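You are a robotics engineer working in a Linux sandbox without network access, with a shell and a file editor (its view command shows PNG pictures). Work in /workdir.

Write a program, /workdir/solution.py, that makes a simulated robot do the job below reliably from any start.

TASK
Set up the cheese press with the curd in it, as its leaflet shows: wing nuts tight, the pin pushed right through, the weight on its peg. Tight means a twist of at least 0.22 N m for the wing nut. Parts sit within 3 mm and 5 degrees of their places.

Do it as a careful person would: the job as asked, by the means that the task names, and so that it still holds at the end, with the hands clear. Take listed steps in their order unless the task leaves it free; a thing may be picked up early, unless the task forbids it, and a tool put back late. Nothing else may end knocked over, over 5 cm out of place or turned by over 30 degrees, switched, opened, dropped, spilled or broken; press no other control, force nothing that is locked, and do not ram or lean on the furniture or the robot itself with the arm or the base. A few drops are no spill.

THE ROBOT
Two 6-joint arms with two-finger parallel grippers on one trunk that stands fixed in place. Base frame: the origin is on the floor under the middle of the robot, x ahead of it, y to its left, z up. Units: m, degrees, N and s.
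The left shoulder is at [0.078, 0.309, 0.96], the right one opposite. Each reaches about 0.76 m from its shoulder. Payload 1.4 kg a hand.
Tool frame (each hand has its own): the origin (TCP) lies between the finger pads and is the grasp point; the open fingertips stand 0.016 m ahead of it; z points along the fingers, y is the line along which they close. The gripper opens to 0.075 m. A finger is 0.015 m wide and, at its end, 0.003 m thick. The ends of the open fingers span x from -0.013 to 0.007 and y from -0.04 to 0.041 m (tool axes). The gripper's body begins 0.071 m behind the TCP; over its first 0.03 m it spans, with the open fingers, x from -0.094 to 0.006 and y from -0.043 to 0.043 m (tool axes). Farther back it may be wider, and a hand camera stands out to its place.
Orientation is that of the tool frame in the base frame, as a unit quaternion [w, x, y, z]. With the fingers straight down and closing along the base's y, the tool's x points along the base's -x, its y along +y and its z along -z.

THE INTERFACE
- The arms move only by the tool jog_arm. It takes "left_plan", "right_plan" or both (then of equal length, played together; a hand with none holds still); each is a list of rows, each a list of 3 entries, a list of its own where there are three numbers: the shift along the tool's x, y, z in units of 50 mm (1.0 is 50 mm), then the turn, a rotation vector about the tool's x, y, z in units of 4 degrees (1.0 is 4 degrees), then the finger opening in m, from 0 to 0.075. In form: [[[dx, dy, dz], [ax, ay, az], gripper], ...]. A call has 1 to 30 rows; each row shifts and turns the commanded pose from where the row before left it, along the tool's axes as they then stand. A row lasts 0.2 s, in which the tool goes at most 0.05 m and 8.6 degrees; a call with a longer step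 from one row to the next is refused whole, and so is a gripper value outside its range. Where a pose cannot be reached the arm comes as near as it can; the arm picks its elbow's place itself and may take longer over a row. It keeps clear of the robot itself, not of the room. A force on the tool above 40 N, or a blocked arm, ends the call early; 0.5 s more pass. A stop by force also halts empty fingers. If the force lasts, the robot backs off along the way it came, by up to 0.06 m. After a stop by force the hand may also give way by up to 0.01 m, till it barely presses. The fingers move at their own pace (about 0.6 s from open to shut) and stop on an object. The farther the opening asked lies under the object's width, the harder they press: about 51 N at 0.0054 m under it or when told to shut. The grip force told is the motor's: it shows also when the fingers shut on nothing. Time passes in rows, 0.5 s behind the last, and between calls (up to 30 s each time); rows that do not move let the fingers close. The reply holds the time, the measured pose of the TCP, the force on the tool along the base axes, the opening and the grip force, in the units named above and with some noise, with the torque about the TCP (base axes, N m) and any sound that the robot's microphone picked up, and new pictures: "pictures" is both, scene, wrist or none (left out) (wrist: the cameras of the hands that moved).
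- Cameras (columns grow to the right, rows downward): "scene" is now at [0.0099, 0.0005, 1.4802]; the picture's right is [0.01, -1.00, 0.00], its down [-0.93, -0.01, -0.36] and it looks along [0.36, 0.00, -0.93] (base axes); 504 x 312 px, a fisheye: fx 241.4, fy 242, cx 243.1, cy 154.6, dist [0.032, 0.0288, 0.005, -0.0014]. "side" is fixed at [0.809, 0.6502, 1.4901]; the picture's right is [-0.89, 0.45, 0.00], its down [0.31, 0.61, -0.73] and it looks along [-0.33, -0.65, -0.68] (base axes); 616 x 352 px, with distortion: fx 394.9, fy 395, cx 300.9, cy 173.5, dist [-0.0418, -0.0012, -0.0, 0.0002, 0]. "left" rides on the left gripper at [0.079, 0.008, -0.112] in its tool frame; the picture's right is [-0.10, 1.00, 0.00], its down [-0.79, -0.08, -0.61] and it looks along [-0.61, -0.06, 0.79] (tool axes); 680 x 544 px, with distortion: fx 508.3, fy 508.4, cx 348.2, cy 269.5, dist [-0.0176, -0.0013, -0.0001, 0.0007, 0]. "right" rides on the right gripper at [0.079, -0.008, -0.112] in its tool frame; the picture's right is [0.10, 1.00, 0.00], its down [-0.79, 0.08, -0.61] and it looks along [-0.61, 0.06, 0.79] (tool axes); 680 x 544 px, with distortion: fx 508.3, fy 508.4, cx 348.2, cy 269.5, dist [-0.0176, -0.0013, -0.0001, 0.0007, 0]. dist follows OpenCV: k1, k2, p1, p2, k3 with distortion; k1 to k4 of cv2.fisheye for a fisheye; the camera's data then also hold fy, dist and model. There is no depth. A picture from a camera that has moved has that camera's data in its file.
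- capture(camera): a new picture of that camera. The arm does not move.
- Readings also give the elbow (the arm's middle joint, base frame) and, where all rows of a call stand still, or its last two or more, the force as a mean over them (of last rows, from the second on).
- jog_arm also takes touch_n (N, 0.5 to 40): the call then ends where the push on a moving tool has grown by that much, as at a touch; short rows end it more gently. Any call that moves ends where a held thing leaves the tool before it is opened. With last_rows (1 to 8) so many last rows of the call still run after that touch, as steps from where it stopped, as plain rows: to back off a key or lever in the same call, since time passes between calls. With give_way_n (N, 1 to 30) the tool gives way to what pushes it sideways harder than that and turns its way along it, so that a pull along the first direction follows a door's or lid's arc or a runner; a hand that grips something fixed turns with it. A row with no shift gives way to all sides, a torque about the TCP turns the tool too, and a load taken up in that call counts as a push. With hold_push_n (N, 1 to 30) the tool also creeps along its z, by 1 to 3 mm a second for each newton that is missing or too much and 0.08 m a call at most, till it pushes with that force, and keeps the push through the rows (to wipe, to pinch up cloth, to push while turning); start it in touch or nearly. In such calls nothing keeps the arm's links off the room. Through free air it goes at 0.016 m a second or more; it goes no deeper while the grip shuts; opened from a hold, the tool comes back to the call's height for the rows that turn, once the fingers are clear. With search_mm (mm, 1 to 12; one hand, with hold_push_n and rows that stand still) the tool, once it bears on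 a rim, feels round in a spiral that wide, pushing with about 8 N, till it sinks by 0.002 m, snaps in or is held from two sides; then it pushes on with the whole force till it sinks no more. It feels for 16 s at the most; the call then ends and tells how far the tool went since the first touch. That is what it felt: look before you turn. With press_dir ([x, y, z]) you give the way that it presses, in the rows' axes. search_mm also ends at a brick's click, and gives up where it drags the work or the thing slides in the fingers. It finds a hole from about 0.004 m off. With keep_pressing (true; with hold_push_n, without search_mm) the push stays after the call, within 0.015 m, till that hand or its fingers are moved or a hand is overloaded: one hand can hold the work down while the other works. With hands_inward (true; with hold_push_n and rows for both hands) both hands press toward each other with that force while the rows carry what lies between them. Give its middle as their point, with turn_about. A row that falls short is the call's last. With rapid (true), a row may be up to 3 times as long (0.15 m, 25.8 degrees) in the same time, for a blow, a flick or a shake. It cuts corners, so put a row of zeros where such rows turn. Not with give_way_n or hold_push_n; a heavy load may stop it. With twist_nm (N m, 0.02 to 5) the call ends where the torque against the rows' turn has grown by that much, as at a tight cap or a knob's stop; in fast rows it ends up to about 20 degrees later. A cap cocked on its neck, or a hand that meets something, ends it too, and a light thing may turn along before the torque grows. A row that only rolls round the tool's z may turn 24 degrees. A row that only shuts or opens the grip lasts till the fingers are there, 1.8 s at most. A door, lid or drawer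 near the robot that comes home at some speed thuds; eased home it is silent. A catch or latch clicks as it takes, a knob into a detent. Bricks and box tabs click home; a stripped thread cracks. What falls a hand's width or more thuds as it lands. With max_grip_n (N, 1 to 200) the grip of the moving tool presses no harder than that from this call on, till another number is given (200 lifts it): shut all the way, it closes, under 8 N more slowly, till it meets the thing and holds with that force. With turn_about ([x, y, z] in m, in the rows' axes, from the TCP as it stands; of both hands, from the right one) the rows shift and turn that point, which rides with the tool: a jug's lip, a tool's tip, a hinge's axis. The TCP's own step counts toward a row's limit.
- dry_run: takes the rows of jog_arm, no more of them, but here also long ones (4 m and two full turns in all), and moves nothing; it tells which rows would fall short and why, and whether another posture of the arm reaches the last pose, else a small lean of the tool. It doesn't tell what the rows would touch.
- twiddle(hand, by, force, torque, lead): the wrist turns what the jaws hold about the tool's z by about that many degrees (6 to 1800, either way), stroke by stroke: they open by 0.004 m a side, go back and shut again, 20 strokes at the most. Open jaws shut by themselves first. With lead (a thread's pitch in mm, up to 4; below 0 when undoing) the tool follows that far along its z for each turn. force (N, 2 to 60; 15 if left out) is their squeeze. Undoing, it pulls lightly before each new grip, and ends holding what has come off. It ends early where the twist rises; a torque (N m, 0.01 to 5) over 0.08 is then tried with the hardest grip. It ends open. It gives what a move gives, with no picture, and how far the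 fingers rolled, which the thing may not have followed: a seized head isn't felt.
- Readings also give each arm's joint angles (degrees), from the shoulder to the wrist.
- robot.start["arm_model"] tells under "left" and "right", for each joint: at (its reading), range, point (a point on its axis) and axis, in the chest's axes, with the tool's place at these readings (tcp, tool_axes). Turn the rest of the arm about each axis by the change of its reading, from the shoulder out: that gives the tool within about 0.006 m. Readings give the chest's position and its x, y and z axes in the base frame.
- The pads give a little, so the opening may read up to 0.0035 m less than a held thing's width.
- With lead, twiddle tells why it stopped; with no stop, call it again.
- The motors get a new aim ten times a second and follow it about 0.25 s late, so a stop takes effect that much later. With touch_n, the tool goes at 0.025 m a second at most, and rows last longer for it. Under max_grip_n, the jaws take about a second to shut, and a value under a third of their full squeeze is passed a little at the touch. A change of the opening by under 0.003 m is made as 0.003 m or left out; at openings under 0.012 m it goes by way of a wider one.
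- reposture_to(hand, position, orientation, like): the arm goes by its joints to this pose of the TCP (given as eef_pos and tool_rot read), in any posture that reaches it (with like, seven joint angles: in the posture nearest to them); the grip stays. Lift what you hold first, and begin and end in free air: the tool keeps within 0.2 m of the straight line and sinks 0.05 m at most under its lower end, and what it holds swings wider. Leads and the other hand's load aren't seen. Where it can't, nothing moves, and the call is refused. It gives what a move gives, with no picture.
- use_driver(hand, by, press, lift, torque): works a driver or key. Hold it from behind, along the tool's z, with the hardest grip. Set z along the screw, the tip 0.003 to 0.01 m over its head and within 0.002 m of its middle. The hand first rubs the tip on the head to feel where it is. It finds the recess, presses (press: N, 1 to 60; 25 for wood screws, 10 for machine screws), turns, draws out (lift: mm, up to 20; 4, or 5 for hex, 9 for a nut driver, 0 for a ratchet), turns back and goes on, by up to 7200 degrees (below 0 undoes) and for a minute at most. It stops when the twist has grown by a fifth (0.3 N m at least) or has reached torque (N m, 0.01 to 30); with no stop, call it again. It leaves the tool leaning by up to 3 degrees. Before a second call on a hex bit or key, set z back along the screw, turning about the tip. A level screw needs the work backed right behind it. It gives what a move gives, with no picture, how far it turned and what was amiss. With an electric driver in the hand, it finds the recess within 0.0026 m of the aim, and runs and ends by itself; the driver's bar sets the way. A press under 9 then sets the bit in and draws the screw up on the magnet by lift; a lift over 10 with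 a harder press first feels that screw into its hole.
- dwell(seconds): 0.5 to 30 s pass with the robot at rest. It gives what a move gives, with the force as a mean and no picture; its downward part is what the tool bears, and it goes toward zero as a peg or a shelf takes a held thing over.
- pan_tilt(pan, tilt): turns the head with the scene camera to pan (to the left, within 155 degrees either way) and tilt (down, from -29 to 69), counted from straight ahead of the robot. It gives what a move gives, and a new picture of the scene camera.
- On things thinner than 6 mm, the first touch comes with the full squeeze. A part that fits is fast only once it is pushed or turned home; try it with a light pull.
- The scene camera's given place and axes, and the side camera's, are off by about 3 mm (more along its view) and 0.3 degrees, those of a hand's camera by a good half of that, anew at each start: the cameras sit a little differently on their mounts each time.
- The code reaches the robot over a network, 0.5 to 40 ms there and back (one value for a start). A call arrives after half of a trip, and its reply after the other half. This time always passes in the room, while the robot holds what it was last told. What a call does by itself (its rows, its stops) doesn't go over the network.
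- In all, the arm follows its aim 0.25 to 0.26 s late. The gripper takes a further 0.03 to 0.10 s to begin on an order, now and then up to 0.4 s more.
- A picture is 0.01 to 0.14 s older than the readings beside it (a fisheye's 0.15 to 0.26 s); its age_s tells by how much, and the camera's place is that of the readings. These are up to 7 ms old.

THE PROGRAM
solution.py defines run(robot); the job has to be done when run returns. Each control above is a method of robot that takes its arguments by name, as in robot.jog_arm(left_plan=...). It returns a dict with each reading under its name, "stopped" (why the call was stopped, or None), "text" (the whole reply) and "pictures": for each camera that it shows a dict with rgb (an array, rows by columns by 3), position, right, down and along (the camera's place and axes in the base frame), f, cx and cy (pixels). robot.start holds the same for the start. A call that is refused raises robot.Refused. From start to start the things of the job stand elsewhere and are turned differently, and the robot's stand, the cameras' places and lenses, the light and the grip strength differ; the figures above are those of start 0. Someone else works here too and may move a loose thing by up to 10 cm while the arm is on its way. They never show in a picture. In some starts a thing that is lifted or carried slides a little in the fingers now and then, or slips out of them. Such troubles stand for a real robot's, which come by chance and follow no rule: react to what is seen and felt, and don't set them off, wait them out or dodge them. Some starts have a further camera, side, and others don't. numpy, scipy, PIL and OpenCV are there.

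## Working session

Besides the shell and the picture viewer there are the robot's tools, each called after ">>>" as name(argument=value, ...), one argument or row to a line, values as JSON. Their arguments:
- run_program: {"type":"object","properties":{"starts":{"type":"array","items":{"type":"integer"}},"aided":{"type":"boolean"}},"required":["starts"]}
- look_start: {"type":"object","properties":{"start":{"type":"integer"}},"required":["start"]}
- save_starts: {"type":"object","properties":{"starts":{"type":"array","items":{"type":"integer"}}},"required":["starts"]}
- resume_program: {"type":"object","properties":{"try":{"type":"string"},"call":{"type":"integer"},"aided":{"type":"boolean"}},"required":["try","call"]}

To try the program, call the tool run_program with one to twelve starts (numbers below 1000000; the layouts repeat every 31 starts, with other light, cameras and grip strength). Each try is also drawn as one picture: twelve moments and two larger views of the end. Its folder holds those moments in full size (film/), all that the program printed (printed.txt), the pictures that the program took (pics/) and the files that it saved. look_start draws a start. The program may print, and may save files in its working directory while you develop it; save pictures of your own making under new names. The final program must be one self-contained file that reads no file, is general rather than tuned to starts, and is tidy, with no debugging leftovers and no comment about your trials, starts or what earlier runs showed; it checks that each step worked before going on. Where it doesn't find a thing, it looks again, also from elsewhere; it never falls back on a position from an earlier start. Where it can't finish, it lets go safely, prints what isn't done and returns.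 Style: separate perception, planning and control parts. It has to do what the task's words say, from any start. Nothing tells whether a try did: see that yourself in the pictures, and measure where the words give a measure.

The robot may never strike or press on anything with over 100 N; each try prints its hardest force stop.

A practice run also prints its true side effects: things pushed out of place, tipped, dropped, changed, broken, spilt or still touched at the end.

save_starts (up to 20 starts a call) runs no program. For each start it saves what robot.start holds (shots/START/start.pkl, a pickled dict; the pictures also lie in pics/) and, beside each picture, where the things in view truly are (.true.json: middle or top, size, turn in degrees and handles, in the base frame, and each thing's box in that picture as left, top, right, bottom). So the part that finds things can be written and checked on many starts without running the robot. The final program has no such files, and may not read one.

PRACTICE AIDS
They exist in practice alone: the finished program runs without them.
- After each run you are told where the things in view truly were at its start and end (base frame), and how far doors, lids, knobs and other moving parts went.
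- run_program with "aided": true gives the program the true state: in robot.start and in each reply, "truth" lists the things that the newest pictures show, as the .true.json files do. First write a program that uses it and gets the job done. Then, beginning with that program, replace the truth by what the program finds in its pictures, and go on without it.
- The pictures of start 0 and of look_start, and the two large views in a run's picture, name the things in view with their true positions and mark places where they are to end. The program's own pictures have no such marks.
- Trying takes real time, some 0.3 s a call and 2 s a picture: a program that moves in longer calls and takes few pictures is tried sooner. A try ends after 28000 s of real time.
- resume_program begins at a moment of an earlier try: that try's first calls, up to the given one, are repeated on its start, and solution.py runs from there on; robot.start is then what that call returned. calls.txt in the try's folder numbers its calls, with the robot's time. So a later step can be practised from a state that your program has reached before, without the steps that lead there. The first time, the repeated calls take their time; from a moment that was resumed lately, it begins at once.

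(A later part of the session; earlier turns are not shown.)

```bash
cd /workdir; export OMP_NUM_THREADS=1 OPENBLAS_NUM_THREADS=1; sed -i 's/, Pinch((0, 0, 17), X, 18.6, 3, 4, 5, exact=False)\]/]/' src/52_moves.py; sleep 60; pgrep -f dry.py; tail -4 tmp/o1.txt tmp/o2.txt | cut -c1-120; pkill -f dry.py; ./build.sh dev/harness.py dev/x_run.py; (python dev/dry.py 29 > tmp/o1.txt 2>&1 & python dev/dry.py 9 > tmp/o2.txt 2>&1; wait); cut -c1-150 tmp/o1.txt tmp/o2.txt; df -h . | tail -1; du -sh runs; cat dev/x_run.py
```

```text
8811
8825
plan dish left pinch 3 cost 10.0 tilt 36 -> stage
plan lever right pinch 56 cost 59.4 tilt 37 -> stage
plan lever right pinch 40 cost 25.2 tilt 30 -> stage
plan pin right pinch 6 cost 30.1 tilt 21 -> stage
level right pinch 1 cost 0.6 with gap 0.6
--- 29: t 1971 cpu 92 done 13
plan dish left pinch 3 cost 10.4 tilt 29 -> stage
plan lever right pinch 16 cost 12.8 tilt 33 -> stage
plan pin right pinch 5 cost 17.0 tilt 0 -> stage
level right pinch 2 cost 2.9 with gap 3.1
--- 9: t 1942 cpu 56 done 13
/dev/vda        252G   11G   71G  14% /
9.0G	runs
UNTIL = 99
def run(robot):
    job, label, extra = begin(robot); steps = job.steps()[:UNTIL]; Job.TRIES = 3
    while job.done < len(steps) and job.attempt(*steps[job.done]):
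        job.done += 1; checkpoint(f'{job.done}{steps[job.done - 1][0].split()[-1]}')
    say('END', job.done, 'of', len(steps), 'mishaps', job.mishaps)
tail: option used in invalid context -- 4
```

>>> run_program(
  starts=[63,65,66,68,69,70,71,83,90,91],
)

```text
start 63: the program ran to its end; ended at 3725 s after 1963 calls; force stops 0; side effects: none; picture: runs/052_start63/film.png
truly, at the start (base frame, m): cheese press base middle [0.585, -0.031, 0.817], turned -113.0 degrees; whey dish middle [0.682, 0.418, 0.758], turned -10.0 degrees; cheese mould middle [0.615, 0.224, 0.776], turned -73.0 degrees; cheese curd middle [0.552, 0.401, 0.77], turned -128.0 degrees; round follower middle [0.376, 0.164, 0.761], turned -132.0 degrees; press pillar middle [0.414, 0.239, 0.796], turned -20.0 degrees; press pillar middle [0.525, 0.174, 0.796], turned 156.0 degrees; press bridge middle [0.518, -0.498, 0.777], turned -6.0 degrees; press plunger middle [0.463, 0.309, 0.779], turned -155.0 degrees; press lever middle [0.61, -0.323, 0.769], turned 105.0 degrees; pivot pin middle [0.457, -0.302, 0.758], turned 89.0 degrees; iron weight middle [0.44, -0.357, 0.764], turned 161.0 degrees; wing nut middle [0.525, -0.244, 0.759], turned 163.0 degrees; wing nut middle [0.518, -0.321, 0.759], turned -88.0 degrees; curd board middle [0.545, 0.28, 0.753], turned -90.0 degrees; lever board middle [0.545, -0.35, 0.745], turned -90.0 degrees
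truly, at the end (base frame, m): cheese press base middle [0.43, -0.04, 0.817], turned -97.0 degrees; whey dish middle [0.435, -0.005, 0.777], turned -108.0 degrees; cheese mould middle [0.436, -0.006, 0.798], turned -95.0 degrees; cheese curd middle [0.439, -0.008, 0.795], turned 175.0 degrees; round follower middle [0.436, -0.006, 0.828], turned 117.0 degrees; press pillar middle [0.424, -0.093, 0.814], turned -68.0 degrees; press pillar middle [0.446, 0.081, 0.814], turned 142.0 degrees; press bridge middle [0.435, -0.007, 0.89], turned -97.0 degrees; press plunger middle [0.435, -0.007, 0.87], turned 108.0 degrees; press lever middle [0.427, -0.075, 0.915], turned -97.0 degrees; pivot pin middle [0.433, 0.029, 0.91], turned -97.0 degrees; iron weight middle [0.415, -0.171, 0.928], turned -161.0 degrees; wing nut middle [0.445, 0.082, 0.885], turned -140.0 degrees; wing nut middle [0.424, -0.093, 0.885], turned -53.0 degrees; lever board middle [0.545, -0.35, 0.745], turned -90.0 degrees; curd board middle [0.545, 0.28, 0.753], turned -90.0 degrees
END 17 of 17 mishaps 3

start 65: the program ran to its end; ended at 3035 s after 1571 calls; force stops 0; side effects: none; picture: runs/052_start65/film.png
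truly, at the start (base frame, m): cheese press base middle [0.5, 0.044, 0.817], turned 18.0 degrees; whey dish middle [0.661, 0.46, 0.758], turned 40.0 degrees; cheese mould middle [0.642, 0.257, 0.776], turned 54.0 degrees; cheese curd middle [0.448, 0.466, 0.77], turned 84.0 degrees; round follower middle [0.463, 0.282, 0.763], turned 114.0 degrees; press pillar middle [0.346, 0.531, 0.753], turned -174.0 degrees; press pillar middle [0.519, 0.431, 0.796], turned -153.0 degrees; press bridge middle [0.518, -0.239, 0.78], turned -86.0 degrees; press plunger middle [0.357, 0.276, 0.779], turned 158.0 degrees; press lever middle [0.619, -0.206, 0.769], turned -118.0 degrees; pivot pin middle [0.328, -0.227, 0.758], turned -6.0 degrees; iron weight middle [0.385, -0.372, 0.764], turned 30.0 degrees; wing nut middle [0.469, -0.162, 0.759], turned -86.0 degrees; wing nut middle [0.456, -0.217, 0.759], turned -169.0 degrees; curd board middle [0.504, 0.364, 0.753], turned -83.0 degrees; lever board middle [0.483, -0.242, 0.745], turned -86.0 degrees
truly, at the end (base frame, m): cheese press base middle [0.442, 0.127, 0.817], turned 0.0 degrees; whey dish middle [0.407, 0.126, 0.777], turned -53.0 degrees; cheese mould middle [0.406, 0.127, 0.798], turned 25.0 degrees; cheese curd middle [0.404, 0.125, 0.795], turned 69.0 degrees; round follower middle [0.405, 0.128, 0.828], turned 24.0 degrees; press pillar middle [0.495, 0.128, 0.814], turned -165.0 degrees; press pillar middle [0.319, 0.127, 0.814], turned 162.0 degrees; press bridge middle [0.407, 0.127, 0.89], turned 0.0 degrees; press plunger middle [0.407, 0.127, 0.87], turned 154.0 degrees; press lever middle [0.476, 0.125, 0.915], turned -1.0 degrees; pivot pin middle [0.373, 0.12, 0.91], turned 0.0 degrees;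 iron weight middle [0.574, 0.122, 0.928], turned 60.0 degrees; wing nut middle [0.319, 0.127, 0.885], turned 48.0 degrees; wing nut middle [0.495, 0.127, 0.885], turned -143.0 degrees; curd board middle [0.504, 0.364, 0.753], turned -83.0 degrees; lever board middle [0.483, -0.242, 0.745], turned -86.0 degrees
END 17 of 17 mishaps 2

start 66: the program ran to its end; ended at 3859 s after 1904 calls; force stops 0; side effects: none; picture: runs/052_start66/film.png
truly, at the start (base frame, m): cheese press base middle [0.49, -0.005, 0.817], turned -176.0 degrees; whey dish middle [0.581, 0.387, 0.759], turned -115.0 degrees; cheese mould middle [0.597, 0.222, 0.776], turned 178.0 degrees; cheese curd middle [0.362, 0.333, 0.77], turned 171.0 degrees; round follower middle [0.478, 0.298, 0.763], turned 4.0 degrees; press pillar middle [0.464, 0.22, 0.796], turned 134.0 degrees; press pillar middle [0.37, 0.244, 0.796], turned 19.0 degrees; press bridge middle [0.48, -0.3, 0.78], turned -90.0 degrees; press plunger middle [0.33, 0.22, 0.769], turned 5.0 degrees; press lever middle [0.559, -0.222, 0.769], turned 73.0 degrees; pivot pin middle [0.297, -0.233, 0.758], turned 77.0 degrees; iron weight middle [0.296, -0.445, 0.76], turned 89.0 degrees; wing nut middle [0.39, -0.197, 0.759], turned 88.0 degrees; wing nut middle [0.424, -0.271, 0.759], turned -47.0 degrees; curd board middle [0.491, 0.306, 0.753], turned -82.0 degrees; lever board middle [0.445, -0.3, 0.745], turned -90.0 degrees
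truly, at the end (base frame, m): cheese press base middle [0.392, 0.015, 0.817], turned -128.0 degrees; whey dish middle [0.413, 0.043, 0.777], turned -66.0 degrees; cheese mould middle [0.413, 0.043, 0.798], turned 169.0 degrees; cheese curd middle [0.415, 0.04, 0.795], turned 74.0 degrees; round follower middle [0.413, 0.044, 0.828], turned 25.0 degrees; press pillar middle [0.468, 0.112, 0.814], turned 117.0 degrees; press pillar middle [0.359, -0.027, 0.814], turned -18.0 degrees; press bridge middle [0.413, 0.042, 0.89], turned -128.0 degrees; press plunger middle [0.414, 0.042, 0.87], turned -19.0 degrees; press lever middle [0.372, -0.013, 0.915], turned -128.0 degrees; pivot pin middle [0.43, 0.074, 0.91], turned -128.0 degrees; iron weight middle [0.313, -0.09, 0.928], turned -174.0 degrees; wing nut middle [0.468, 0.112, 0.885], turned 98.0 degrees; wing nut middle [0.359, -0.027, 0.885], turned -36.0 degrees; lever board middle [0.445, -0.3, 0.745], turned -90.0 degrees; curd board middle [0.487, 0.311, 0.753], turned -83.0 degrees
END 17 of 17 mishaps 1

start 68: the program ran to its end; ended at 3013 s after 1575 calls; force stops 0; side effects: none; picture: runs/052_start68/film.png
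truly, at the start (base frame, m): cheese press base middle [0.589, 0.02, 0.817], turned -15.0 degrees; whey dish middle [0.7, 0.464, 0.759], turned -150.0 degrees; cheese mould middle [0.691, 0.278, 0.776], turned -53.0 degrees; cheese curd middle [0.526, 0.458, 0.77], turned -131.0 degrees; round follower middle [0.59, 0.26, 0.763], turned -73.0 degrees; press pillar middle [0.426, 0.399, 0.796], turned -21.0 degrees; press pillar middle [0.457, 0.303, 0.796], turned -171.0 degrees; press bridge middle [0.552, -0.39, 0.78], turned -94.0 degrees; press plunger middle [0.468, 0.211, 0.769], turned 81.0 degrees; press lever middle [0.682, -0.363, 0.769], turned -52.0 degrees; pivot pin middle [0.385, -0.212, 0.748], turned -3.0 degrees; iron weight middle [0.464, -0.431, 0.76], turned -125.0 degrees; wing nut middle [0.536, -0.166, 0.759], turned 25.0 degrees; wing nut middle [0.497, -0.315, 0.759], turned -57.0 degrees; lever board middle [0.549, -0.297, 0.745], turned -97.0 degrees; curd board middle [0.575, 0.362, 0.753], turned -84.0 degrees
truly, at the end (base frame, m): cheese press base middle [0.445, 0.021, 0.817], turned 87.0 degrees; whey dish middle [0.442, -0.015, 0.777], turned 162.0 degrees; cheese mould middle [0.443, -0.015, 0.798], turned -86.0 degrees; cheese curd middle [0.442, -0.015, 0.795], turned -169.0 degrees; round follower middle [0.442, -0.016, 0.828], turned 28.0 degrees; press pillar middle [0.447, 0.073, 0.814], turned -74.0 degrees; press pillar middle [0.438, -0.102, 0.814], turned 146.0 degrees; press bridge middle [0.443, -0.014, 0.89], turned 87.0 degrees; press plunger middle [0.443, -0.015, 0.87], turned 18.0 degrees; press lever middle [0.446, 0.054, 0.915], turned 87.0 degrees; pivot pin middle [0.448, -0.05, 0.91], turned 87.0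 degrees; iron weight middle [0.451, 0.15, 0.928], turned 23.0 degrees; wing nut middle [0.437, -0.102, 0.885], turned 10.0 degrees; wing nut middle [0.448, 0.074, 0.885], turned -10.0 degrees; lever board middle [0.549, -0.297, 0.745], turned -97.0 degrees; curd board middle [0.575, 0.362, 0.753], turned -84.0 degrees
END 17 of 17 mishaps 0

start 69: the program ran to its end; ended at 2781 s after 1441 calls; force stops 0; side effects: none; picture: runs/052_start69/film.png
truly, at the start (base frame, m): cheese press base middle [0.551, -0.132, 0.817], turned 14.0 degrees; whey dish middle [0.66, 0.352, 0.759], turned -118.0 degrees; cheese mould middle [0.596, 0.148, 0.776], turned 108.0 degrees; cheese curd middle [0.448, 0.354, 0.77], turned -19.0 degrees; round follower middle [0.472, 0.18, 0.763], turned -2.0 degrees; press pillar middle [0.403, 0.139, 0.796], turned 120.0 degrees; press pillar middle [0.444, 0.067, 0.753], turned 173.0 degrees; press bridge middle [0.543, -0.482, 0.78], turned 93.0 degrees; press plunger middle [0.651, 0.233, 0.779], turned 92.0 degrees; press lever middle [0.648, -0.454, 0.769], turned 72.0 degrees; pivot pin middle [0.385, -0.371, 0.758], turned -102.0 degrees; iron weight middle [0.394, -0.531, 0.764], turned 125.0 degrees; wing nut middle [0.476, -0.287, 0.749], turned -38.0 degrees; wing nut middle [0.476, -0.41, 0.759], turned -102.0 degrees; lever board middle [0.516, -0.438, 0.745], turned -102.0 degrees; curd board middle [0.547, 0.238, 0.753], turned -97.0 degrees
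truly, at the end (base frame, m): cheese press base middle [0.447, -0.178, 0.817], turned 19.0 degrees; whey dish middle [0.416, -0.19, 0.777], turned -171.0 degrees; cheese mould middle [0.415, -0.191, 0.798], turned 67.0 degrees; round follower middle [0.414, -0.19, 0.828], turned -23.0 degrees; press pillar middle [0.498, -0.16, 0.814], turned 94.0 degrees; press pillar middle [0.332, -0.218, 0.814], turned -110.0 degrees; press bridge middle [0.414, -0.189, 0.89], turned 19.0 degrees; press plunger middle [0.413, -0.19, 0.87], turned 10.0 degrees; press lever middle [0.479, -0.168, 0.915], turned 19.0 degrees; pivot pin middle [0.383, -0.207, 0.91], turned 19.0 degrees; iron weight middle [0.571, -0.137, 0.928], turned -158.0 degrees; wing nut middle [0.331, -0.218, 0.885], turned -55.0 degrees; wing nut middle [0.497, -0.16, 0.885], turned 4.0 degrees; lever board middle [0.516, -0.438, 0.745], turned -102.0 degrees; curd board middle [0.547, 0.238, 0.753], turned -97.0 degrees
END 17 of 17 mishaps 3

start 70: the program ran to its end; ended at 3184 s after 1626 calls; force stops 0; side effects: none; picture: runs/052_start70/film.png
truly, at the start (base frame, m): cheese press base middle [0.505, -0.01, 0.817], turned -157.0 degrees; whey dish middle [0.66, 0.327, 0.759], turned 140.0 degrees; cheese mould middle [0.612, 0.204, 0.776], turned 94.0 degrees; cheese curd middle [0.475, 0.337, 0.77], turned 118.0 degrees; round follower middle [0.457, 0.229, 0.763], turned -101.0 degrees; press pillar middle [0.342, 0.312, 0.796], turned 60.0 degrees; press pillar middle [0.402, 0.435, 0.796], turned 28.0 degrees; press bridge middle [0.551, -0.419, 0.78], turned -81.0 degrees; press plunger middle [0.478, 0.458, 0.779], turned 166.0 degrees; press lever middle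 [0.644, -0.178, 0.759], turned -8.0 degrees; pivot pin middle [0.377, -0.225, 0.758], turned -118.0 degrees; iron weight middle [0.353, -0.348, 0.764], turned -116.0 degrees; wing nut middle [0.481, -0.203, 0.759], turned -98.0 degrees; wing nut middle [0.498, -0.269, 0.759], turned 55.0 degrees; lever board middle [0.513, -0.299, 0.745], turned -98.0 degrees; curd board middle [0.495, 0.327, 0.753], turned -101.0 degrees
truly, at the end (base frame, m): cheese press base middle [0.395, 0.047, 0.817], turned -92.0 degrees; whey dish middle [0.395, 0.083, 0.777], turned 95.0 degrees; cheese mould middle [0.395, 0.082, 0.798], turned 76.0 degrees; cheese curd middle [0.395, 0.079, 0.795], turned 67.0 degrees; round follower middle [0.395, 0.081, 0.828], turned -58.0 degrees; press pillar middle [0.398, 0.169, 0.814], turned 44.0 degrees; press pillar middle [0.394, -0.007, 0.814], turned -32.0 degrees; press bridge middle [0.396, 0.082, 0.89], turned -92.0 degrees; press plunger middle [0.397, 0.082, 0.87], turned 57.0 degrees; press lever middle [0.394, 0.013, 0.915], turned -92.0 degrees; pivot pin middle [0.391, 0.117, 0.91], turned -92.0 degrees; iron weight middle [0.391, -0.085, 0.928], turned -73.0 degrees; wing nut middle [0.398, 0.17, 0.885], turned -178.0 degrees; wing nut middle [0.393, -0.006, 0.885], turned 27.0 degrees; curd board middle [0.494, 0.328, 0.753], turned -101.0 degrees; lever board middle [0.513, -0.299, 0.745], turned -98.0 degrees
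END 17 of 17 mishaps 2

start 71: the program ran to its end; ended at 394 s after 181 calls; force stops 0; side effects: none; picture: runs/052_start71/film.png
truly, at the start (base frame, m): cheese press base middle [0.582, -0.101, 0.817], turned 6.0 degrees; whey dish middle [0.692, 0.351, 0.759], turned -62.0 degrees; cheese mould middle [0.621, 0.19, 0.776], turned -91.0 degrees; cheese curd middle [0.519, 0.21, 0.77], turned 16.0 degrees; round follower middle [0.403, 0.251, 0.763], turned -143.0 degrees; press pillar middle [0.51, 0.103, 0.796], turned -88.0 degrees; press pillar middle [0.414, 0.423, 0.753], turned 180.0 degrees; press bridge middle [0.557, -0.524, 0.78], turned -114.0 degrees; press plunger middle [0.404, 0.09, 0.769], turned 93.0 degrees; press lever middle [0.687, -0.352, 0.769], turned -107.0 degrees; pivot pin middle [0.365, -0.374, 0.748], turned -177.0 degrees; iron weight middle [0.436, -0.505, 0.761], turned -9.0 degrees; wing nut middle [0.533, -0.258, 0.759], turned 169.0 degrees; wing nut middle [0.537, -0.386, 0.759], turned 84.0 degrees; curd board middle [0.545, 0.23, 0.753], turned -90.0 degrees; lever board middle [0.554, -0.393, 0.745], turned -107.0 degrees
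truly, at the end (base frame, m): cheese press base middle [0.478, -0.074, 0.817], turned -49.0 degrees; whey dish middle [0.692, 0.351, 0.759], turned -62.0 degrees; cheese mould middle [0.621, 0.19, 0.776], turned -91.0 degrees; cheese curd middle [0.519, 0.21, 0.77], turned 16.0 degrees; round follower middle [0.403, 0.251, 0.763], turned -143.0 degrees; press pillar middle [0.51, 0.103, 0.796], turned -88.0 degrees; press pillar middle [0.414, 0.423, 0.753], turned 180.0 degrees; press bridge middle [0.557, -0.524, 0.78], turned -114.0 degrees; press plunger middle [0.404, 0.09, 0.769], turned 93.0 degrees; press lever middle [0.687, -0.352, 0.769], turned -107.0 degrees; pivot pin middle [0.365, -0.374, 0.748], turned -177.0 degrees; iron weight middle [0.436, -0.505, 0.761], turned -9.0 degrees; wing nut middle [0.533, -0.258, 0.759], turned 169.0 degrees; wing nut middle [0.537, -0.386, 0.759], turned 84.0 degrees; lever board middle [0.554, -0.393, 0.745], turned -107.0 degrees; curd board middle [0.545, 0.23, 0.753], turned -90.0 degrees
END 3 of 17 mishaps 3

start 83: the program ran to its end; ended at 3066 s after 1510 calls; force stops 0; side effects: none; picture: runs/052_start83/film.png
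truly, at the start (base frame, m): cheese press base middle [0.464, 0.026, 0.817], turned 1.0 degrees; whey dish middle [0.584, 0.382, 0.759], turned -96.0 degrees; cheese mould middle [0.524, 0.251, 0.776], turned -121.0 degrees; cheese curd middle [0.405, 0.371, 0.77], turned 144.0 degrees; round follower middle [0.321, 0.324, 0.763], turned 5.0 degrees; press pillar middle [0.651, 0.305, 0.753], turned -83.0 degrees; press pillar middle [0.457, 0.459, 0.796], turned 104.0 degrees; press bridge middle [0.494, -0.197, 0.78], turned 96.0 degrees; press plunger middle [0.379, 0.218, 0.779], turned -112.0 degrees; press lever middle [0.632, -0.255, 0.747], turned -97.0 degrees; pivot pin middle [0.319, -0.208, 0.758], turned -179.0 degrees; iron weight middle [0.335, -0.406, 0.762], turned -163.0 degrees; wing nut middle [0.401, -0.17, 0.759], turned 69.0 degrees; wing nut middle [0.408, -0.345, 0.759], turned -1.0 degrees; curd board middle [0.437, 0.332, 0.753], turned -88.0 degrees; lever board middle [0.432, -0.278, 0.745], turned -96.0 degrees
truly, at the end (base frame, m): cheese press base middle [0.389, 0.089, 0.817], turned 10.0 degrees; whey dish middle [0.354, 0.082, 0.777], turned -59.0 degrees; cheese mould middle [0.354, 0.082, 0.798], turned -171.0 degrees; cheese curd middle [0.354, 0.079, 0.795], turned 110.0 degrees; round follower middle [0.353, 0.081, 0.828], turned -90.0 degrees; press pillar middle [0.442, 0.098, 0.814], turned -20.0 degrees; press pillar middle [0.269, 0.066, 0.814], turned 38.0 degrees; press bridge middle [0.356, 0.083, 0.89], turned 10.0 degrees; press plunger middle [0.355, 0.084, 0.87], turned -90.0 degrees; press lever middle [0.423, 0.093, 0.915], turned 9.0 degrees; pivot pin middle [0.322, 0.07, 0.91], turned 10.0 degrees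; iron weight middle [0.519, 0.11, 0.928], turned -50.0 degrees; wing nut middle [0.268, 0.067, 0.885], turned 132.0 degrees; wing nut middle [0.442, 0.098, 0.885], turned 19.0 degrees; curd board middle [0.436, 0.332, 0.753], turned -88.0 degrees; lever board middle [0.432, -0.278, 0.745], turned -96.0 degrees
END 17 of 17 mishaps 3

start 90: the program ran to its end; ended at 3212 s after 1697 calls; force stops 0; side effects: none; picture: runs/052_start90/film.png
truly, at the start (base frame, m): cheese press base middle [0.529, -0.019, 0.817], turned 150.0 degrees; whey dish middle [0.617, 0.46, 0.758], turned 126.0 degrees; cheese mould middle [0.642, 0.213, 0.776], turned -57.0 degrees; cheese curd middle [0.372, 0.384, 0.77], turned 123.0 degrees; round follower middle [0.437, 0.255, 0.763], turned 89.0 degrees; press pillar middle [0.557, 0.289, 0.796], turned -84.0 degrees; press pillar middle [0.495, 0.473, 0.786], turned -152.0 degrees; press bridge middle [0.564, -0.292, 0.78], turned -108.0 degrees; press plunger middle [0.361, 0.281, 0.779], turned 89.0 degrees; press lever middle [0.692, -0.302, 0.747], turned 89.0 degrees; pivot pin middle [0.373, -0.273, 0.758], turned 150.0 degrees; iron weight middle [0.388, -0.357, 0.764], turned -15.0 degrees; wing nut middle [0.433, -0.216, 0.759], turned 179.0 degrees; wing nut middle [0.46, -0.316, 0.759], turned -88.0 degrees; curd board middle [0.491, 0.327, 0.753], turned -90.0 degrees; lever board middle [0.505, -0.332, 0.745], turned -88.0 degrees
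truly, at the end (base frame, m): cheese press base middle [0.406, -0.043, 0.817], turned 115.0 degrees; whey dish middle [0.422, -0.076, 0.777], turned 41.0 degrees; cheese mould middle [0.422, -0.076, 0.798], turned -107.0 degrees; cheese curd middle [0.423, -0.079, 0.795], turned 61.0 degrees; round follower middle [0.423, -0.077, 0.828], turned 8.0 degrees; press pillar middle [0.459, -0.154, 0.814], turned -110.0 degrees; press pillar middle [0.384, 0.005, 0.814], turned 159.0 degrees; press bridge middle [0.422, -0.074, 0.89], turned 115.0 degrees; press plunger middle [0.422, -0.074, 0.87], turned 35.0 degrees; press lever middle [0.393, -0.012, 0.915], turned 115.0 degrees; pivot pin middle [0.442, -0.103, 0.91], turned 115.0 degrees; iron weight middle [0.352, 0.076, 0.928], turned 52.0 degrees; wing nut middle [0.459, -0.154, 0.885], turned 81.0 degrees; wing nut middle [0.384, 0.005, 0.885], turned -79.0 degrees; curd board middle [0.491, 0.327, 0.753], turned -90.0 degrees; lever board middle [0.505, -0.334, 0.745], turned -88.0 degrees
END 17 of 17 mishaps 1

start 91: the program ran to its end; ended at 1278 s after 762 calls; force stops 0; side effects: none; picture: runs/052_start91/film.png
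truly, at the start (base frame, m): cheese press base middle [0.509, -0.081, 0.817], turned -154.0 degrees; whey dish middle [0.678, 0.372, 0.757], turned -4.0 degrees; cheese mould middle [0.602, 0.136, 0.776], turned -128.0 degrees; cheese curd middle [0.54, 0.23, 0.77], turned 95.0 degrees; round follower middle [0.504, 0.116, 0.763], turned 111.0 degrees; press pillar middle [0.689, 0.106, 0.796], turned -127.0 degrees; press pillar middle [0.396, 0.427, 0.753], turned -1.0 degrees; press bridge middle [0.597, -0.459, 0.78], turned 96.0 degrees; press plunger middle [0.482, 0.395, 0.749], turned 173.0 degrees; press lever middle [0.729, -0.277, 0.764], turned 84.0 degrees; pivot pin middle [0.391, -0.316, 0.753], turned -124.0 degrees; iron weight middle [0.461, -0.47, 0.764], turned -90.0 degrees; wing nut middle [0.504, -0.258, 0.752], turned -107.0 degrees; wing nut middle [0.506, -0.381, 0.759], turned -90.0 degrees; curd board middle [0.545, 0.23, 0.753], turned -90.0 degrees; lever board middle [0.551, -0.399, 0.745], turned -90.0 degrees
truly, at the end (base frame, m): cheese press base middle [0.52, -0.098, 0.817], turned 135.0 degrees; whey dish middle [0.543, -0.121, 0.777], turned -100.0 degrees; cheese mould middle [0.541, -0.121, 0.798], turned -145.0 degrees; cheese curd middle [0.539, -0.122, 0.795], turned 46.0 degrees; round follower middle [0.541, -0.121, 0.828], turned -145.0 degrees; press pillar middle [0.539, -0.5, 0.796], turned 144.0 degrees; press pillar middle [0.396, 0.427, 0.753], turned -1.0 degrees; press bridge middle [0.597, -0.459, 0.78], turned 96.0 degrees; press plunger middle [0.482, 0.395, 0.749], turned 173.0 degrees; press lever middle [0.729, -0.277, 0.764], turned 84.0 degrees; pivot pin middle [0.391, -0.316, 0.753], turned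 -124.0 degrees; iron weight middle [0.462, -0.47, 0.764], turned -90.0 degrees; wing nut middle [0.504, -0.258, 0.752], turned -107.0 degrees; wing nut middle [0.506, -0.381, 0.759], turned -90.0 degrees; lever board middle [0.551, -0.399, 0.745], turned -90.0 degrees; curd board middle [0.544, 0.229, 0.753], turned -90.0 degrees
END 7 of 17 mishaps 4
```

```bash
cd /workdir; cp -r src tmp/src_052; for s in 63 65 66 68 69 70 71 83 90 91; do echo "== $s"; grep -h '!!\|NOTE\|anchor\|NO VIEW' runs/052_start$s/log.txt | grep -v "torque against\|twist" | cut -c1-200 | awk '/anchor/{n++; if (n>0) next} {print} END{print n, "anchors"}'; done
```

```text
== 63
111   NOTE jog_arm stopped in row 14 (left hand): the held thing left the tool
164   NOTE jog_arm stopped in row 15 (right hand): the held thing left the tool
268 !! While fitting the dish: the left arm does not reach <fetch>put_down>stroke>reaching>.
764 !! While fitting the pillar: the left arm does not reach <insert>enter>stroke>reaching>.
994 !! While fitting the pillar: the pillar does not go into its place <insert>.
2131   NOTE jog_arm stopped in row 18 (right hand): the torque grew by the amount asked [-0.06, 0.05, 0.02]
2139   NOTE jog_arm stopped in row 5 (right hand): the torque grew by the amount asked [-0.19, 0.14, 0.03]
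2946   NOTE jog_arm stopped in row 13 (left hand): the torque grew by the amount asked [0.0, 0.01, 0.07]
2954   NOTE jog_arm stopped in row 15 (left hand): the torque grew by the amount asked [-0.05, 0.02, 0.09]
27 anchors
== 65
231 !! While fitting the dish: the dish is not in the hand as it should be <fetch>pick>.
1367   NOTE jog_arm stopped in row 14 (left hand): the torque grew by the amount asked [0.0, -0.27, 0.05]
1374   NOTE jog_arm stopped in row 3 (left hand): the torque grew by the amount asked [-0.06, -0.65, 0.18]
2200   NOTE jog_arm stopped in row 29 (left hand): the held thing left the tool [-0.02, -0.01, -0.05]
2218 !! While tightening the nut: the left arm does not reach <screw>reach_for>stroke>reaching>.
2280   NOTE jog_arm stopped in row 17 (right hand): the torque grew by the amount asked [-0.06, 0.11, 0.11]
2289   NOTE jog_arm stopped in row 24 (right hand): the torque grew by the amount asked [0.04, 0.14, 0.12]
16 anchors
== 66
195   NOTE jog_arm stopped in row 15 (left hand): the held thing left the tool
1591   NOTE jog_arm stopped in row 10 (left hand): the held thing left the tool [0.06, -0.05, -0.04]
1618   NOTE jog_arm stopped in row 12 (left hand): the held thing left the tool [-0.02, 0.04, -0.02]
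1643   NOTE jog_arm stopped in row 19 (left hand): the held thing left the tool [0.07, -0.09, -0.01]
1671   NOTE jog_arm stopped in row 17 (left hand): the held thing left the tool [0.01, 0.04, 0.01]
1700   NOTE jog_arm stopped in row 19 (left hand): the held thing left the tool [0.01, 0.04, 0.01]
1718 !! While tightening the nut: the left arm does not reach <screw>reach_for>stroke>reaching>.
1793   NOTE jog_arm stopped in row 10 (left hand): the held thing left the tool [0.12, -0.01, -0.06]
1818   NOTE jog_arm stopped in row 10 (left hand): the held thing left the tool [0.16, 0.05, 0.0]
1844   NOTE jog_arm stopped in row 13 (left hand): the held thing left the tool [0.06, -0.05, 0.12]
1869   NOTE jog_arm stopped in row 17 (left hand): the held thing left the tool [-0.02, -0.04, 0.03]
1898   NOTE jog_arm stopped in row 21 (left hand): the held thing left the tool [0.02, -0.05, -0.01]
1927   NOTE jog_arm stopped in row 19 (left hand): the held thing left the tool [0.11, -0.03, 0.04]
1956   NOTE jog_arm stopped in row 17 (left hand): the held thing left the tool [-0.04, -0.05, -0.03]
1983   NOTE jog_arm stopped in row 21 (left hand): the held thing left the tool [0.02, -0.01, 0.02]
2010   NOTE jog_arm stopped in row 17 (left hand): the held thing left the tool [0.12, -0.05, -0.08]
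2035   NOTE jog_arm stopped in row 12 (left hand): the held thing left the tool [0.03, -0.05, -0.03]
2061   NOTE jog_arm stopped in row 13 (left hand): the held thing left the tool [0.13, 0.03, 0.0]
2097   NOTE jog_arm stopped in row 11 (left hand): the held thing left the tool [0.04, -0.06, -0.1]
2121   NOTE jog_arm stopped in row 21 (left hand): the held thing left the tool [0.06, -0.02, 0.0]
2149   NOTE jog_arm stopped in row 11 (left hand): the held thing left the tool [0.11, -0.04, -0.01]
2174   NOTE jog_arm stopped in row 11 (left hand): the held thing left the tool [0.04, 0.03, -0.09]
2200   NOTE jog_arm stopped in row 12 (left hand): the held thing left the tool [0.06, -0.04, -0.09]
2254   NOTE jog_arm stopped in row 19 (left hand): the torque grew by the amount asked [-0.04, 0.06, -0.07]
2263   NOTE jog_arm stopped in row 12 (left hand): the torque grew by the amount asked [0.05, 0.32, 0.08]
3077   NOTE jog_arm stopped in row 19 (left hand): the torque grew by the amount asked [-0.01, 0.06, 0.02]
3088   NOTE jog_arm stopped in row 5 (left hand): the torque grew by the amount asked [-0.05, -0.2, 0.08]
3490   NOTE jog_arm right hand out of reach, approached as far as the arm can: row 2 (row 2: the arm would meet the other arm; short by 0.019 m and 2.0 degrees)
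35 anchors
== 68
155   NOTE jog_arm stopped in row 13 (right hand): the held thing left the tool
274   NOTE jog_arm stopped in row 20 (left hand): the held thing left the tool
1556   NOTE jog_arm stopped in row 10 (right hand): the torque grew by the amount asked [0.03, -0.05, 0.11]
1562   NOTE jog_arm stopped in row 5 (right hand): the torque grew by the amount asked [0.16, 0.08, 0.1]
2343   NOTE jog_arm stopped in row 30 (left hand): the held thing left the tool [-0.02, -0.04, -0.05]
2376   NOTE jog_arm stopped in row 29 (left hand): the torque grew by the amount asked [-0.07, -0.11, 0.08]
2425   NOTE jog_arm stopped in row 13 (left hand): the torque grew by the amount asked [0.09, 0.01, 0.15]
2431   NOTE jog_arm stopped in row 4 (left hand): the torque grew by the amount asked [0.27, -0.06, 0.18]
13 anchors
== 69
508 !! While fitting the pillar: the left arm does not reach <insert>enter>stroke>reaching>.
1293   NOTE jog_arm stopped in row 13 (right hand): the torque grew by the amount asked [-0.03, -0.06, -0.15]
1300   NOTE jog_arm stopped in row 9 (right hand): the torque grew by the amount asked [0.07, 0.1, 0.03]
1941   NOTE jog_arm stopped in row 20 (right hand): the torque grew by the amount asked [-0.05, 0.01, -0.03]
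1950   NOTE jog_arm stopped in row 9 (right hand): the torque grew by the amount asked [0.1, -0.04, 0.0]
2079   NOTE jog_arm stopped in row 5 (right hand): the held thing left the tool
2082 !! While fitting the lever: a move was stopped: stopped in row 5 (right hand): the held thing left the tool; the commanded pose is now the measured one <fetch>put_down>move>travel>send>.
2608   NOTE jog_arm stopped in row 8 (right hand): the held thing left the tool
2612 !! While hanging the weight: a move was stopped: stopped in row 8 (right hand): the held thing left the tool; the commanded pose is now the measured one <checks>install>fetch>pick>advance>send>.
15 anchors
== 70
154   NOTE jog_arm stopped in row 11 (left hand): the held thing left the tool
1465   NOTE jog_arm stopped in row 12 (left hand): the torque grew by the amount asked [0.05, 0.02, -0.09]
1472   NOTE jog_arm stopped in row 4 (left hand): the torque grew by the amount asked [0.11, -0.05, 0.03]
2287   NOTE jog_arm stopped in row 27 (right hand): the torque grew by the amount asked [-0.05, -0.01, 0.07]
2299   NOTE jog_arm stopped in row 10 (right hand): the torque grew by the amount asked [-0.02, -0.07, 0.08]
2459 !! While fitting the lever: the left arm does not reach <fetch>pick>reach_for>stroke>reaching>.
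2519 !! While fitting the lever: the lever cannot be put down as it is held <fetch>put_down>.
22 anchors
== 71
150   NOTE jog_arm stopped in row 11 (right hand): the held thing left the tool
324 !! While fitting the dish: no hand can take the dish <fetch>plan>.
350 !! While fitting the dish: no hand can take the dish <fetch>plan>.
376 !! While fitting the dish: no hand can take the dish <fetch>plan>.
2 anchors
== 83
1119   NOTE jog_arm stopped in row 17 (right hand): the torque grew by the amount asked [0.01, -0.04, 0.03]
1128   NOTE jog_arm stopped in row 10 (right hand): the torque grew by the amount asked [-0.07, 0.05, 0.08]
1177 !! While tightening the nut: the right arm does not reach <install>insert>enter>stroke>reaching>.
1995   NOTE jog_arm stopped in row 13 (left hand): the torque grew by the amount asked [-0.09, -0.13, 0.01]
2003   NOTE jog_arm stopped in row 11 (left hand): the torque grew by the amount asked [0.15, -0.18, 0.08]
2234 !! While fitting the lever: the fingers do not get round the lever <fetch>pick>reach_for>.
2798 !! While pushing through the pin: the pin does not sit well <checks>install>leave>.
16 anchors
== 90
126   NOTE jog_arm stopped in row 14 (right hand): the held thing left the tool
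162   NOTE jog_arm stopped in row 12 (right hand): the held thing left the tool
646 !! While fitting the pillar: the left arm does not reach <insert>enter>stroke>reaching>.
1683   NOTE jog_arm stopped in row 14 (right hand): the torque grew by the amount asked [0.03, 0.07, 0.01]
1690   NOTE jog_arm stopped in row 17 (right hand): the torque grew by the amount asked [0.05, 0.2, 0.11]
2469   NOTE jog_arm stopped in row 28 (left hand): the torque grew by the amount asked [-0.07, 0.02, 0.1]
2479   NOTE jog_arm stopped in row 4 (left hand): the torque grew by the amount asked [-0.05, 0.0, 0.08]
18 anchors
== 91
361 !! While fitting the dish: the dish is not in the hand as it should be <fetch>pick>.
815 !! While fitting the pillar: the base is not where it should be <insert>enter>measure>.
1044 !! While fitting the pillar: the pillar does not go into its place <insert>.
1242 !! While fitting the pillar: the pillar does not go into its place <insert>.
5 anchors
```

```bash
cd /workdir; grep -v "^[0-9]*  " runs/052_start71/log.txt | cut -c1-170 | head -30; echo; grep -v "^[0-9]*  " runs/052_start91/log.txt | cut -c1-170 | head -70
```

```text
87 == CK 1parts call 40 cpu 42
88 == CK 2base call 41 cpu 42
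88 drag right rod -124 way [ 13.6 129.3  -0. ] cost 8.0 z 60 from [583.2 -99.8] 5.9 to [589.3 -30.7] -22.4
124 inspect base True at [571.2 -27.8 817.5] yaw -20.6 tilt 0.0
124 drag right rod 52 way [-80.9 -58.8   0. ] cost 7.9 z 60 from [571.2 -27.8] -20.6 to [495.7 -75.7] -34.0
167 inspect base True at [543.2 -52.4 817.5] yaw -25.4 tilt 0.0
167 drag right rod 52 way [-56.6 -41.1   0. ] cost 7.9 z 60 from [543.2 -52.4] -25.4 to [490.9 -85.9] -35.1
202 inspect base True at [498.8 -89.6 817.5] yaw -34.8 tilt 0.0
202 drag right rod -124 way [26.8 29.7 -0. ] cost 7.4 z 60 from [498.8 -89.6] -34.8 to [513.8 -74.8] -43.6
239 inspect base True at [517.  -71.8 817.5] yaw -44.2 tilt 0.0
239 drag right rod 52 way [-39.1  -8.3   0. ] cost 7.9 z 60 from [517.  -71.8] -44.2 to [481.2 -76.9] -49.4
269 inspect base True at [487.  -85.6 817.5] yaw -48.2 tilt 0.0
269 drag left rod -124 way [-6.2 19.  -0. ] cost 7.2 z 60 from [487.  -85.6] -48.2 to [478.  -69.1] -49.9
308 inspect base True at [478.9 -73.2 817.5] yaw -49.0 tilt 0.0
311 == CK 3reach call 150 cpu 82
324 inspect dish True at [691.2 352.6 759.7] yaw -0.9 tilt 0.1
324 !! While fitting the dish: no hand can take the dish <fetch>plan>.
338 inspect base True at [478.8 -73.4 817.5] yaw -49.1 tilt 0.0
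350 inspect dish True at [690.6 351.4 759.8] yaw -1.0 tilt 0.1
350 !! While fitting the dish: no hand can take the dish <fetch>plan>.
364 inspect base True at [478.6 -73.3 817.5] yaw -49.0 tilt 0.0
376 inspect dish True at [690.7 352.7 759.6] yaw -0.8 tilt 0.1
376 !! While fitting the dish: no hand can take the dish <fetch>plan>.
390 inspect base True at [478.7 -73.2 817.5] yaw -49.1 tilt 0.0
394 END 3 of 17 mishaps 3

92 == CK 1parts call 41 cpu 46
93 == CK 2base call 42 cpu 46
93 drag right rod 52 way [-4.2 39.8  0. ] cost 7.3 z 60 from [510.7 -82. ] -154.5 to [508.6 -47. ] -160.3
130 inspect base True at [505.6 -54.8 817.5] yaw -160.3 tilt 0.0
130 drag right rod 52 way [-2.1 19.9  0. ] cost 7.4 z 60 from [505.6 -54.8] -160.3 to [504.4 -37.4] -163.2
163 inspect base True at [503.7 -41.6 817.5] yaw -163.2 tilt 0.0
163 drag right rod -124 way [  14.6 -139.2   -0. ] cost 8.4 z 80 from [503.8 -41.6] -163.2 to [ 515.3 -115.9] 166.4
210 inspect base True at [ 521.6 -119.6  817.4] yaw 168.3 tilt 0.0
210 drag left rod 52 way [46.8 52.   0. ] cost 7.9 z 60 from [ 521.6 -119.6] 168.3 to [566.1 -75.9] 158.8
247 inspect base True at [558.9 -77.8 817.5] yaw 160.9 tilt 0.0
247 drag right rod -124 way [-97.1 -70.5  -0. ] cost 8.1 z 60 from [558.9 -77.8] 160.9 to [ 487.6 -103.9] 137.0
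285 inspect base True at [ 495.8 -118.6  817.5] yaw 137.0 tilt 0.0
285 drag right rod 52 way [39.1  8.3  0. ] cost 7.7 z 60 from [ 495.8 -118.6] 137.0 to [ 531.7 -113.6] 131.9
319 inspect base True at [ 531.8 -106.9  817.5] yaw 134.9 tilt 0.0
322 == CK 3reach call 150 cpu 90
334 inspect dish True at [680.9 371.5 757.7] yaw 0.0 tilt 9.4
334 plan dish left pinch 3 cost 12.0 tilt 36 -> stage
361 !! While fitting the dish: the dish is not in the hand as it should be <fetch>pick>.
372 inspect base True at [ 531.6 -107.2  817.4] yaw 134.7 tilt 0.0
385 inspect dish True at [673.7 374.1 757.2] yaw -0.1 tilt 9.1
385 plan dish left pinch 3 cost 12.1 tilt 38 -> stage
428 inspect dish True at [ 422.1 -205.8  749.6] yaw 97.7 tilt 0.2
428 plan dish right pinch 1 cost 1.8 tilt 15
478 confirm dish True fit 0.67 local [-36.1   0.9  28.2]
480 == CK 4dish call 241 cpu 121
491 inspect mould True at [604.5 135.2 776. ] yaw 0.0 tilt 0.0
491 plan mould left pinch 0 cost 2.2 tilt 45
555 confirm mould True fit 0.50 local [1.3 2.  4.2]
558 == CK 5mould call 296 cpu 143
571 inspect curd True at [563.1 289.3 770. ] yaw 3.0 tilt 0.0
571 plan curd left pinch 0 cost 6.0 tilt 45
650 confirm curd True fit 0.59 local [0.6 1.4 2.2]
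653 == CK 6curd call 351 cpu 178
667 inspect follower True at [506.5 115.1 763. ] yaw -0.1 tilt 0.0
667 plan follower right pinch 0 cost 23.5 tilt 45
729 confirm follower True fit 0.72 local [-0.3  0.3 43. ]
732 == CK 7follower call 392 cpu 195
742 inspect pillar True at [692.1 104.8 796. ] yaw 0.0 tilt 0.0
742 plan pillar right pinch 2 cost 9.0 tilt 75
815 !! While fitting the pillar: the base is not where it should be <insert>enter>measure>.
840 inspect base True at [521.6 -98.6 817.4] yaw 135.5 tilt 0.0
872 inspect pillar True at [ 419.6 -205.6  752.7] yaw 123.6 tilt 90.0
872 plan pillar right pinch 0 cost 3.9 tilt 30
1044 !! While fitting the pillar: the pillar does not go into its place <insert>.
1061 inspect base True at [521.7 -97.8 817.6] yaw 135.4 tilt 0.0
1090 inspect pillar True at [ 465.1 -624.9  786.2] yaw -0.1 tilt 0.1
1090 plan pillar right pinch 0 cost 1.8 tilt 45
1242 !! While fitting the pillar: the pillar does not go into its place <insert>.
1258 inspect base True at [522.  -98.4 817.6] yaw 135.4 tilt 0.0
1278 END 7 of 17 mishaps 4
```

```bash
cd /workdir; for s in 63 65 66 68 69 70 83 90; do echo "== $s"; awk '/CK 14/{p=1} p' runs/052_start$s/log.txt | grep  "discover\|round\|aside \[.*\]$\|confirm\|CK 17" | grep -v lift | cut -c1-110; done
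```

```text
== 63
3515 confirm pin True fit 0.66 local [-35.4 -27.9  49.6]
3527 confirm pin True fit 0.62 local [-35.1 -27.8  49.9]
3527 discover pin True views 2 fit 0.62 tint 0.22 local [-35.1 -27.8  49.9]
3527 round bridge right width 61.3 cost 0.6 tilt 30
3586 discover pin False views 2 fit 0.33 tint 0.07 local [-35.  -15.5  50.4]
3604 confirm pin True fit 0.66 local [-34.9 -15.7  50.7]
3604 discover pin True views 3 fit 0.66 tint 0.18 local [-34.9 -15.7  50.7]
3699 confirm weight True fit 0.82 local [96.7 -0.6 22.2]
3713 confirm weight True fit 0.77 local [97.1 -0.5 22. ]
3713 discover weight True views 2 fit 0.77 tint 0.20 local [97.1 -0.5 22. ]
3713 weight aside [165.9   0.   69.4]
3725 == CK 17clear call 1963 cpu 958
== 65
2838 confirm pin True fit 0.57 local [-34.4 -28.4  49.9]
2856 confirm pin True fit 0.68 local [-34.3 -28.2  49.5]
2856 discover pin True views 2 fit 0.68 tint 0.08 local [-34.3 -28.2  49.5]
2856 round bridge left width 61.7 cost 0.6 tilt 30
2927 confirm pin True fit 0.66 local [-34.8 -15.8  50.7]
2927 discover pin True views 2 fit 0.66 tint 0.08 local [-34.8 -15.8  50.7]
3011 confirm weight True fit 0.69 local [97.8 -0.3 22.2]
3024 confirm weight True fit 0.69 local [96.8 -0.7 21.7]
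3024 discover weight True views 2 fit 0.69 tint 0.33 local [96.8 -0.7 21.7]
3024 weight aside [165.4  -0.9  68.7]
3035 == CK 17clear call 1571 cpu 822
== 66
3641 confirm pin True fit 0.62 local [-35.  -28.   49.8]
3655 confirm pin True fit 0.63 local [-34.9 -28.   49.9]
3655 discover pin True views 2 fit 0.63 tint 0.36 local [-34.9 -28.   49.9]
3655 round bridge right width 61.5 cost 0.4 tilt 30
3727 confirm pin True fit 0.61 local [-35.  -14.3  51.5]
3727 discover pin True views 2 fit 0.61 tint 0.04 local [-35.  -14.3  51.5]
3829 confirm weight True fit 0.66 local [96.3  0.  21.4]
3846 confirm weight True fit 0.79 local [96.4 -0.3 22. ]
3846 discover weight True views 2 fit 0.79 tint 0.56 local [96.4 -0.3 22. ]
3846 weight aside [167.3  -0.9  72.8]
3858 == CK 17clear call 1904 cpu 1018
== 68
2848 confirm pin True fit 0.64 local [-34.7 -27.   49.2]
2867 confirm pin True fit 0.60 local [-35.1 -27.1  49.3]
2867 discover pin True views 2 fit 0.60 tint 0.16 local [-35.1 -27.1  49.3]
2867 round bridge right width 60.6 cost 1.7 tilt 30
2913 confirm pin True fit 0.64 local [-34.9 -15.9  50.3]
2913 discover pin True views 2 fit 0.64 tint 0.02 local [-34.9 -15.9  50.3]
2989 confirm weight True fit 0.62 local [95.6 -1.1 22.8]
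3002 confirm weight True fit 0.74 local [96.4 -0.6 22.1]
3002 discover weight True views 2 fit 0.74 tint 0.10 local [96.4 -0.6 22.1]
3002 weight aside [164.4   2.   69.2]
3013 == CK 17clear call 1575 cpu 734
== 69
2526 confirm pin True fit 0.66 local [-34.6 -25.8  49.8]
2540 confirm pin True fit 0.61 local [-34.1 -26.   49.8]
2540 discover pin True views 2 fit 0.61 tint 0.34 local [-34.1 -26.   49.8]
2540 round bridge right width 59.5 cost 0.1 tilt 16
2583 confirm pin True fit 0.69 local [-34.8 -15.7  49.9]
2583 discover pin True views 2 fit 0.69 tint 0.36 local [-34.8 -15.7  49.9]
2756 confirm weight True fit 0.76 local [96.6 -0.3 21.9]
2770 confirm weight True fit 0.75 local [96.5 -0.1 22. ]
2770 discover weight True views 2 fit 0.75 tint 0.34 local [96.5 -0.1 22. ]
2770 weight aside [164.7  -2.1  68.9]
2781 == CK 17clear call 1441 cpu 684
== 70
2853 confirm pin True fit 0.39 local [-35.7 -40.7  48.6]
2868 confirm pin True fit 0.66 local [-34.8 -40.3  48.2]
2868 discover pin True views 2 fit 0.66 tint 0.19 local [-34.8 -40.3  48.2]
3028 confirm pin True fit 0.72 local [-34.7 -25.3  50.4]
3028 discover pin True views 2 fit 0.72 tint -0.01 local [-34.7 -25.3  50.4]
3028 round bridge left width 58.8 cost 0.6 tilt 16
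3082 confirm pin True fit 0.67 local [-35.2 -15.6  50.4]
3082 discover pin True views 2 fit 0.67 tint -0.01 local [-35.2 -15.6  50.4]
3160 confirm weight True fit 0.83 local [97.4 -0.1 22.2]
3174 confirm weight True fit 0.74 local [97.5 -0.  22.1]
3174 discover weight True views 2 fit 0.74 tint 0.14 local [97.5 -0.  22.1]
3174 weight aside [166.8   0.4  68.4]
3184 == CK 17clear call 1626 cpu 842
== 83
2798 confirm pin False fit 0.68 local [326.9  50.8 905.4]
2826 confirm pin True fit 0.58 local [-34.8 -27.1  49.8]
2826 discover pin True views 2 fit 0.58 tint -0.12 local [-34.8 -27.1  49.8]
2826 round bridge right width 60.6 cost 0.7 tilt 30
2878 confirm pin True fit 0.57 local [-35.2 -15.6  50.6]
2878 discover pin True views 2 fit 0.57 tint 0.00 local [-35.2 -15.6  50.6]
2948 confirm weight True fit 0.62 local [97.1 -1.  21.7]
2960 confirm weight True fit 0.63 local [96.9 -0.1 21.9]
2960 discover weight True views 2 fit 0.63 tint 0.29 local [96.9 -0.1 21.9]
2960 weight aside [165.5  -8.6  69.2]
2960 round weight left width 44.0 cost 0.3 tilt 28
3004 confirm weight True fit 0.72 local [96.9 -0.  22. ]
3004 discover weight True views 2 fit 0.72 tint 0.37 local [96.9 -0.  22. ]
3004 weight aside [165.5  -2.6  69.2]
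3004 round weight left width 44.0 cost 0.5 tilt 30
3049 confirm weight True fit 0.67 local [97.5  0.3 22. ]
3049 discover weight True views 2 fit 0.67 tint 0.46 local [97.5  0.3 22. ]
3049 weight aside [165.6  -2.   69. ]
3066 == CK 17clear call 1510 cpu 886
== 90
2964 confirm pin True fit 0.65 local [-34.9 -24.7  49.7]
2980 confirm pin True fit 0.60 local [-34.8 -24.7  49.8]
2980 discover pin True views 2 fit 0.60 tint 0.44 local [-34.8 -24.7  49.8]
2980 round bridge left width 58.2 cost 1.0 tilt 45
3032 confirm pin True fit 0.66 local [-34.5 -15.9  50. ]
3032 discover pin True views 2 fit 0.66 tint 0.25 local [-34.5 -15.9  50. ]
3132 confirm weight True fit 0.72 local [96.3 -0.4 22. ]
3143 confirm weight True fit 0.74 local [96.5 -0.3 22.1]
3143 discover weight True views 2 fit 0.74 tint 0.24 local [96.5 -0.3 22.1]
3143 weight aside [165.1   9.1  69.3]
3143 round weight left width 44.0 cost 0.1 tilt 17
3195 confirm weight True fit 0.75 local [96.8 -0.4 22.2]
3195 discover weight True views 2 fit 0.75 tint 0.15 local [96.8 -0.4 22.2]
3195 weight aside [165.3  -1.7  69.2]
3212 == CK 17clear call 1697 cpu 760
```

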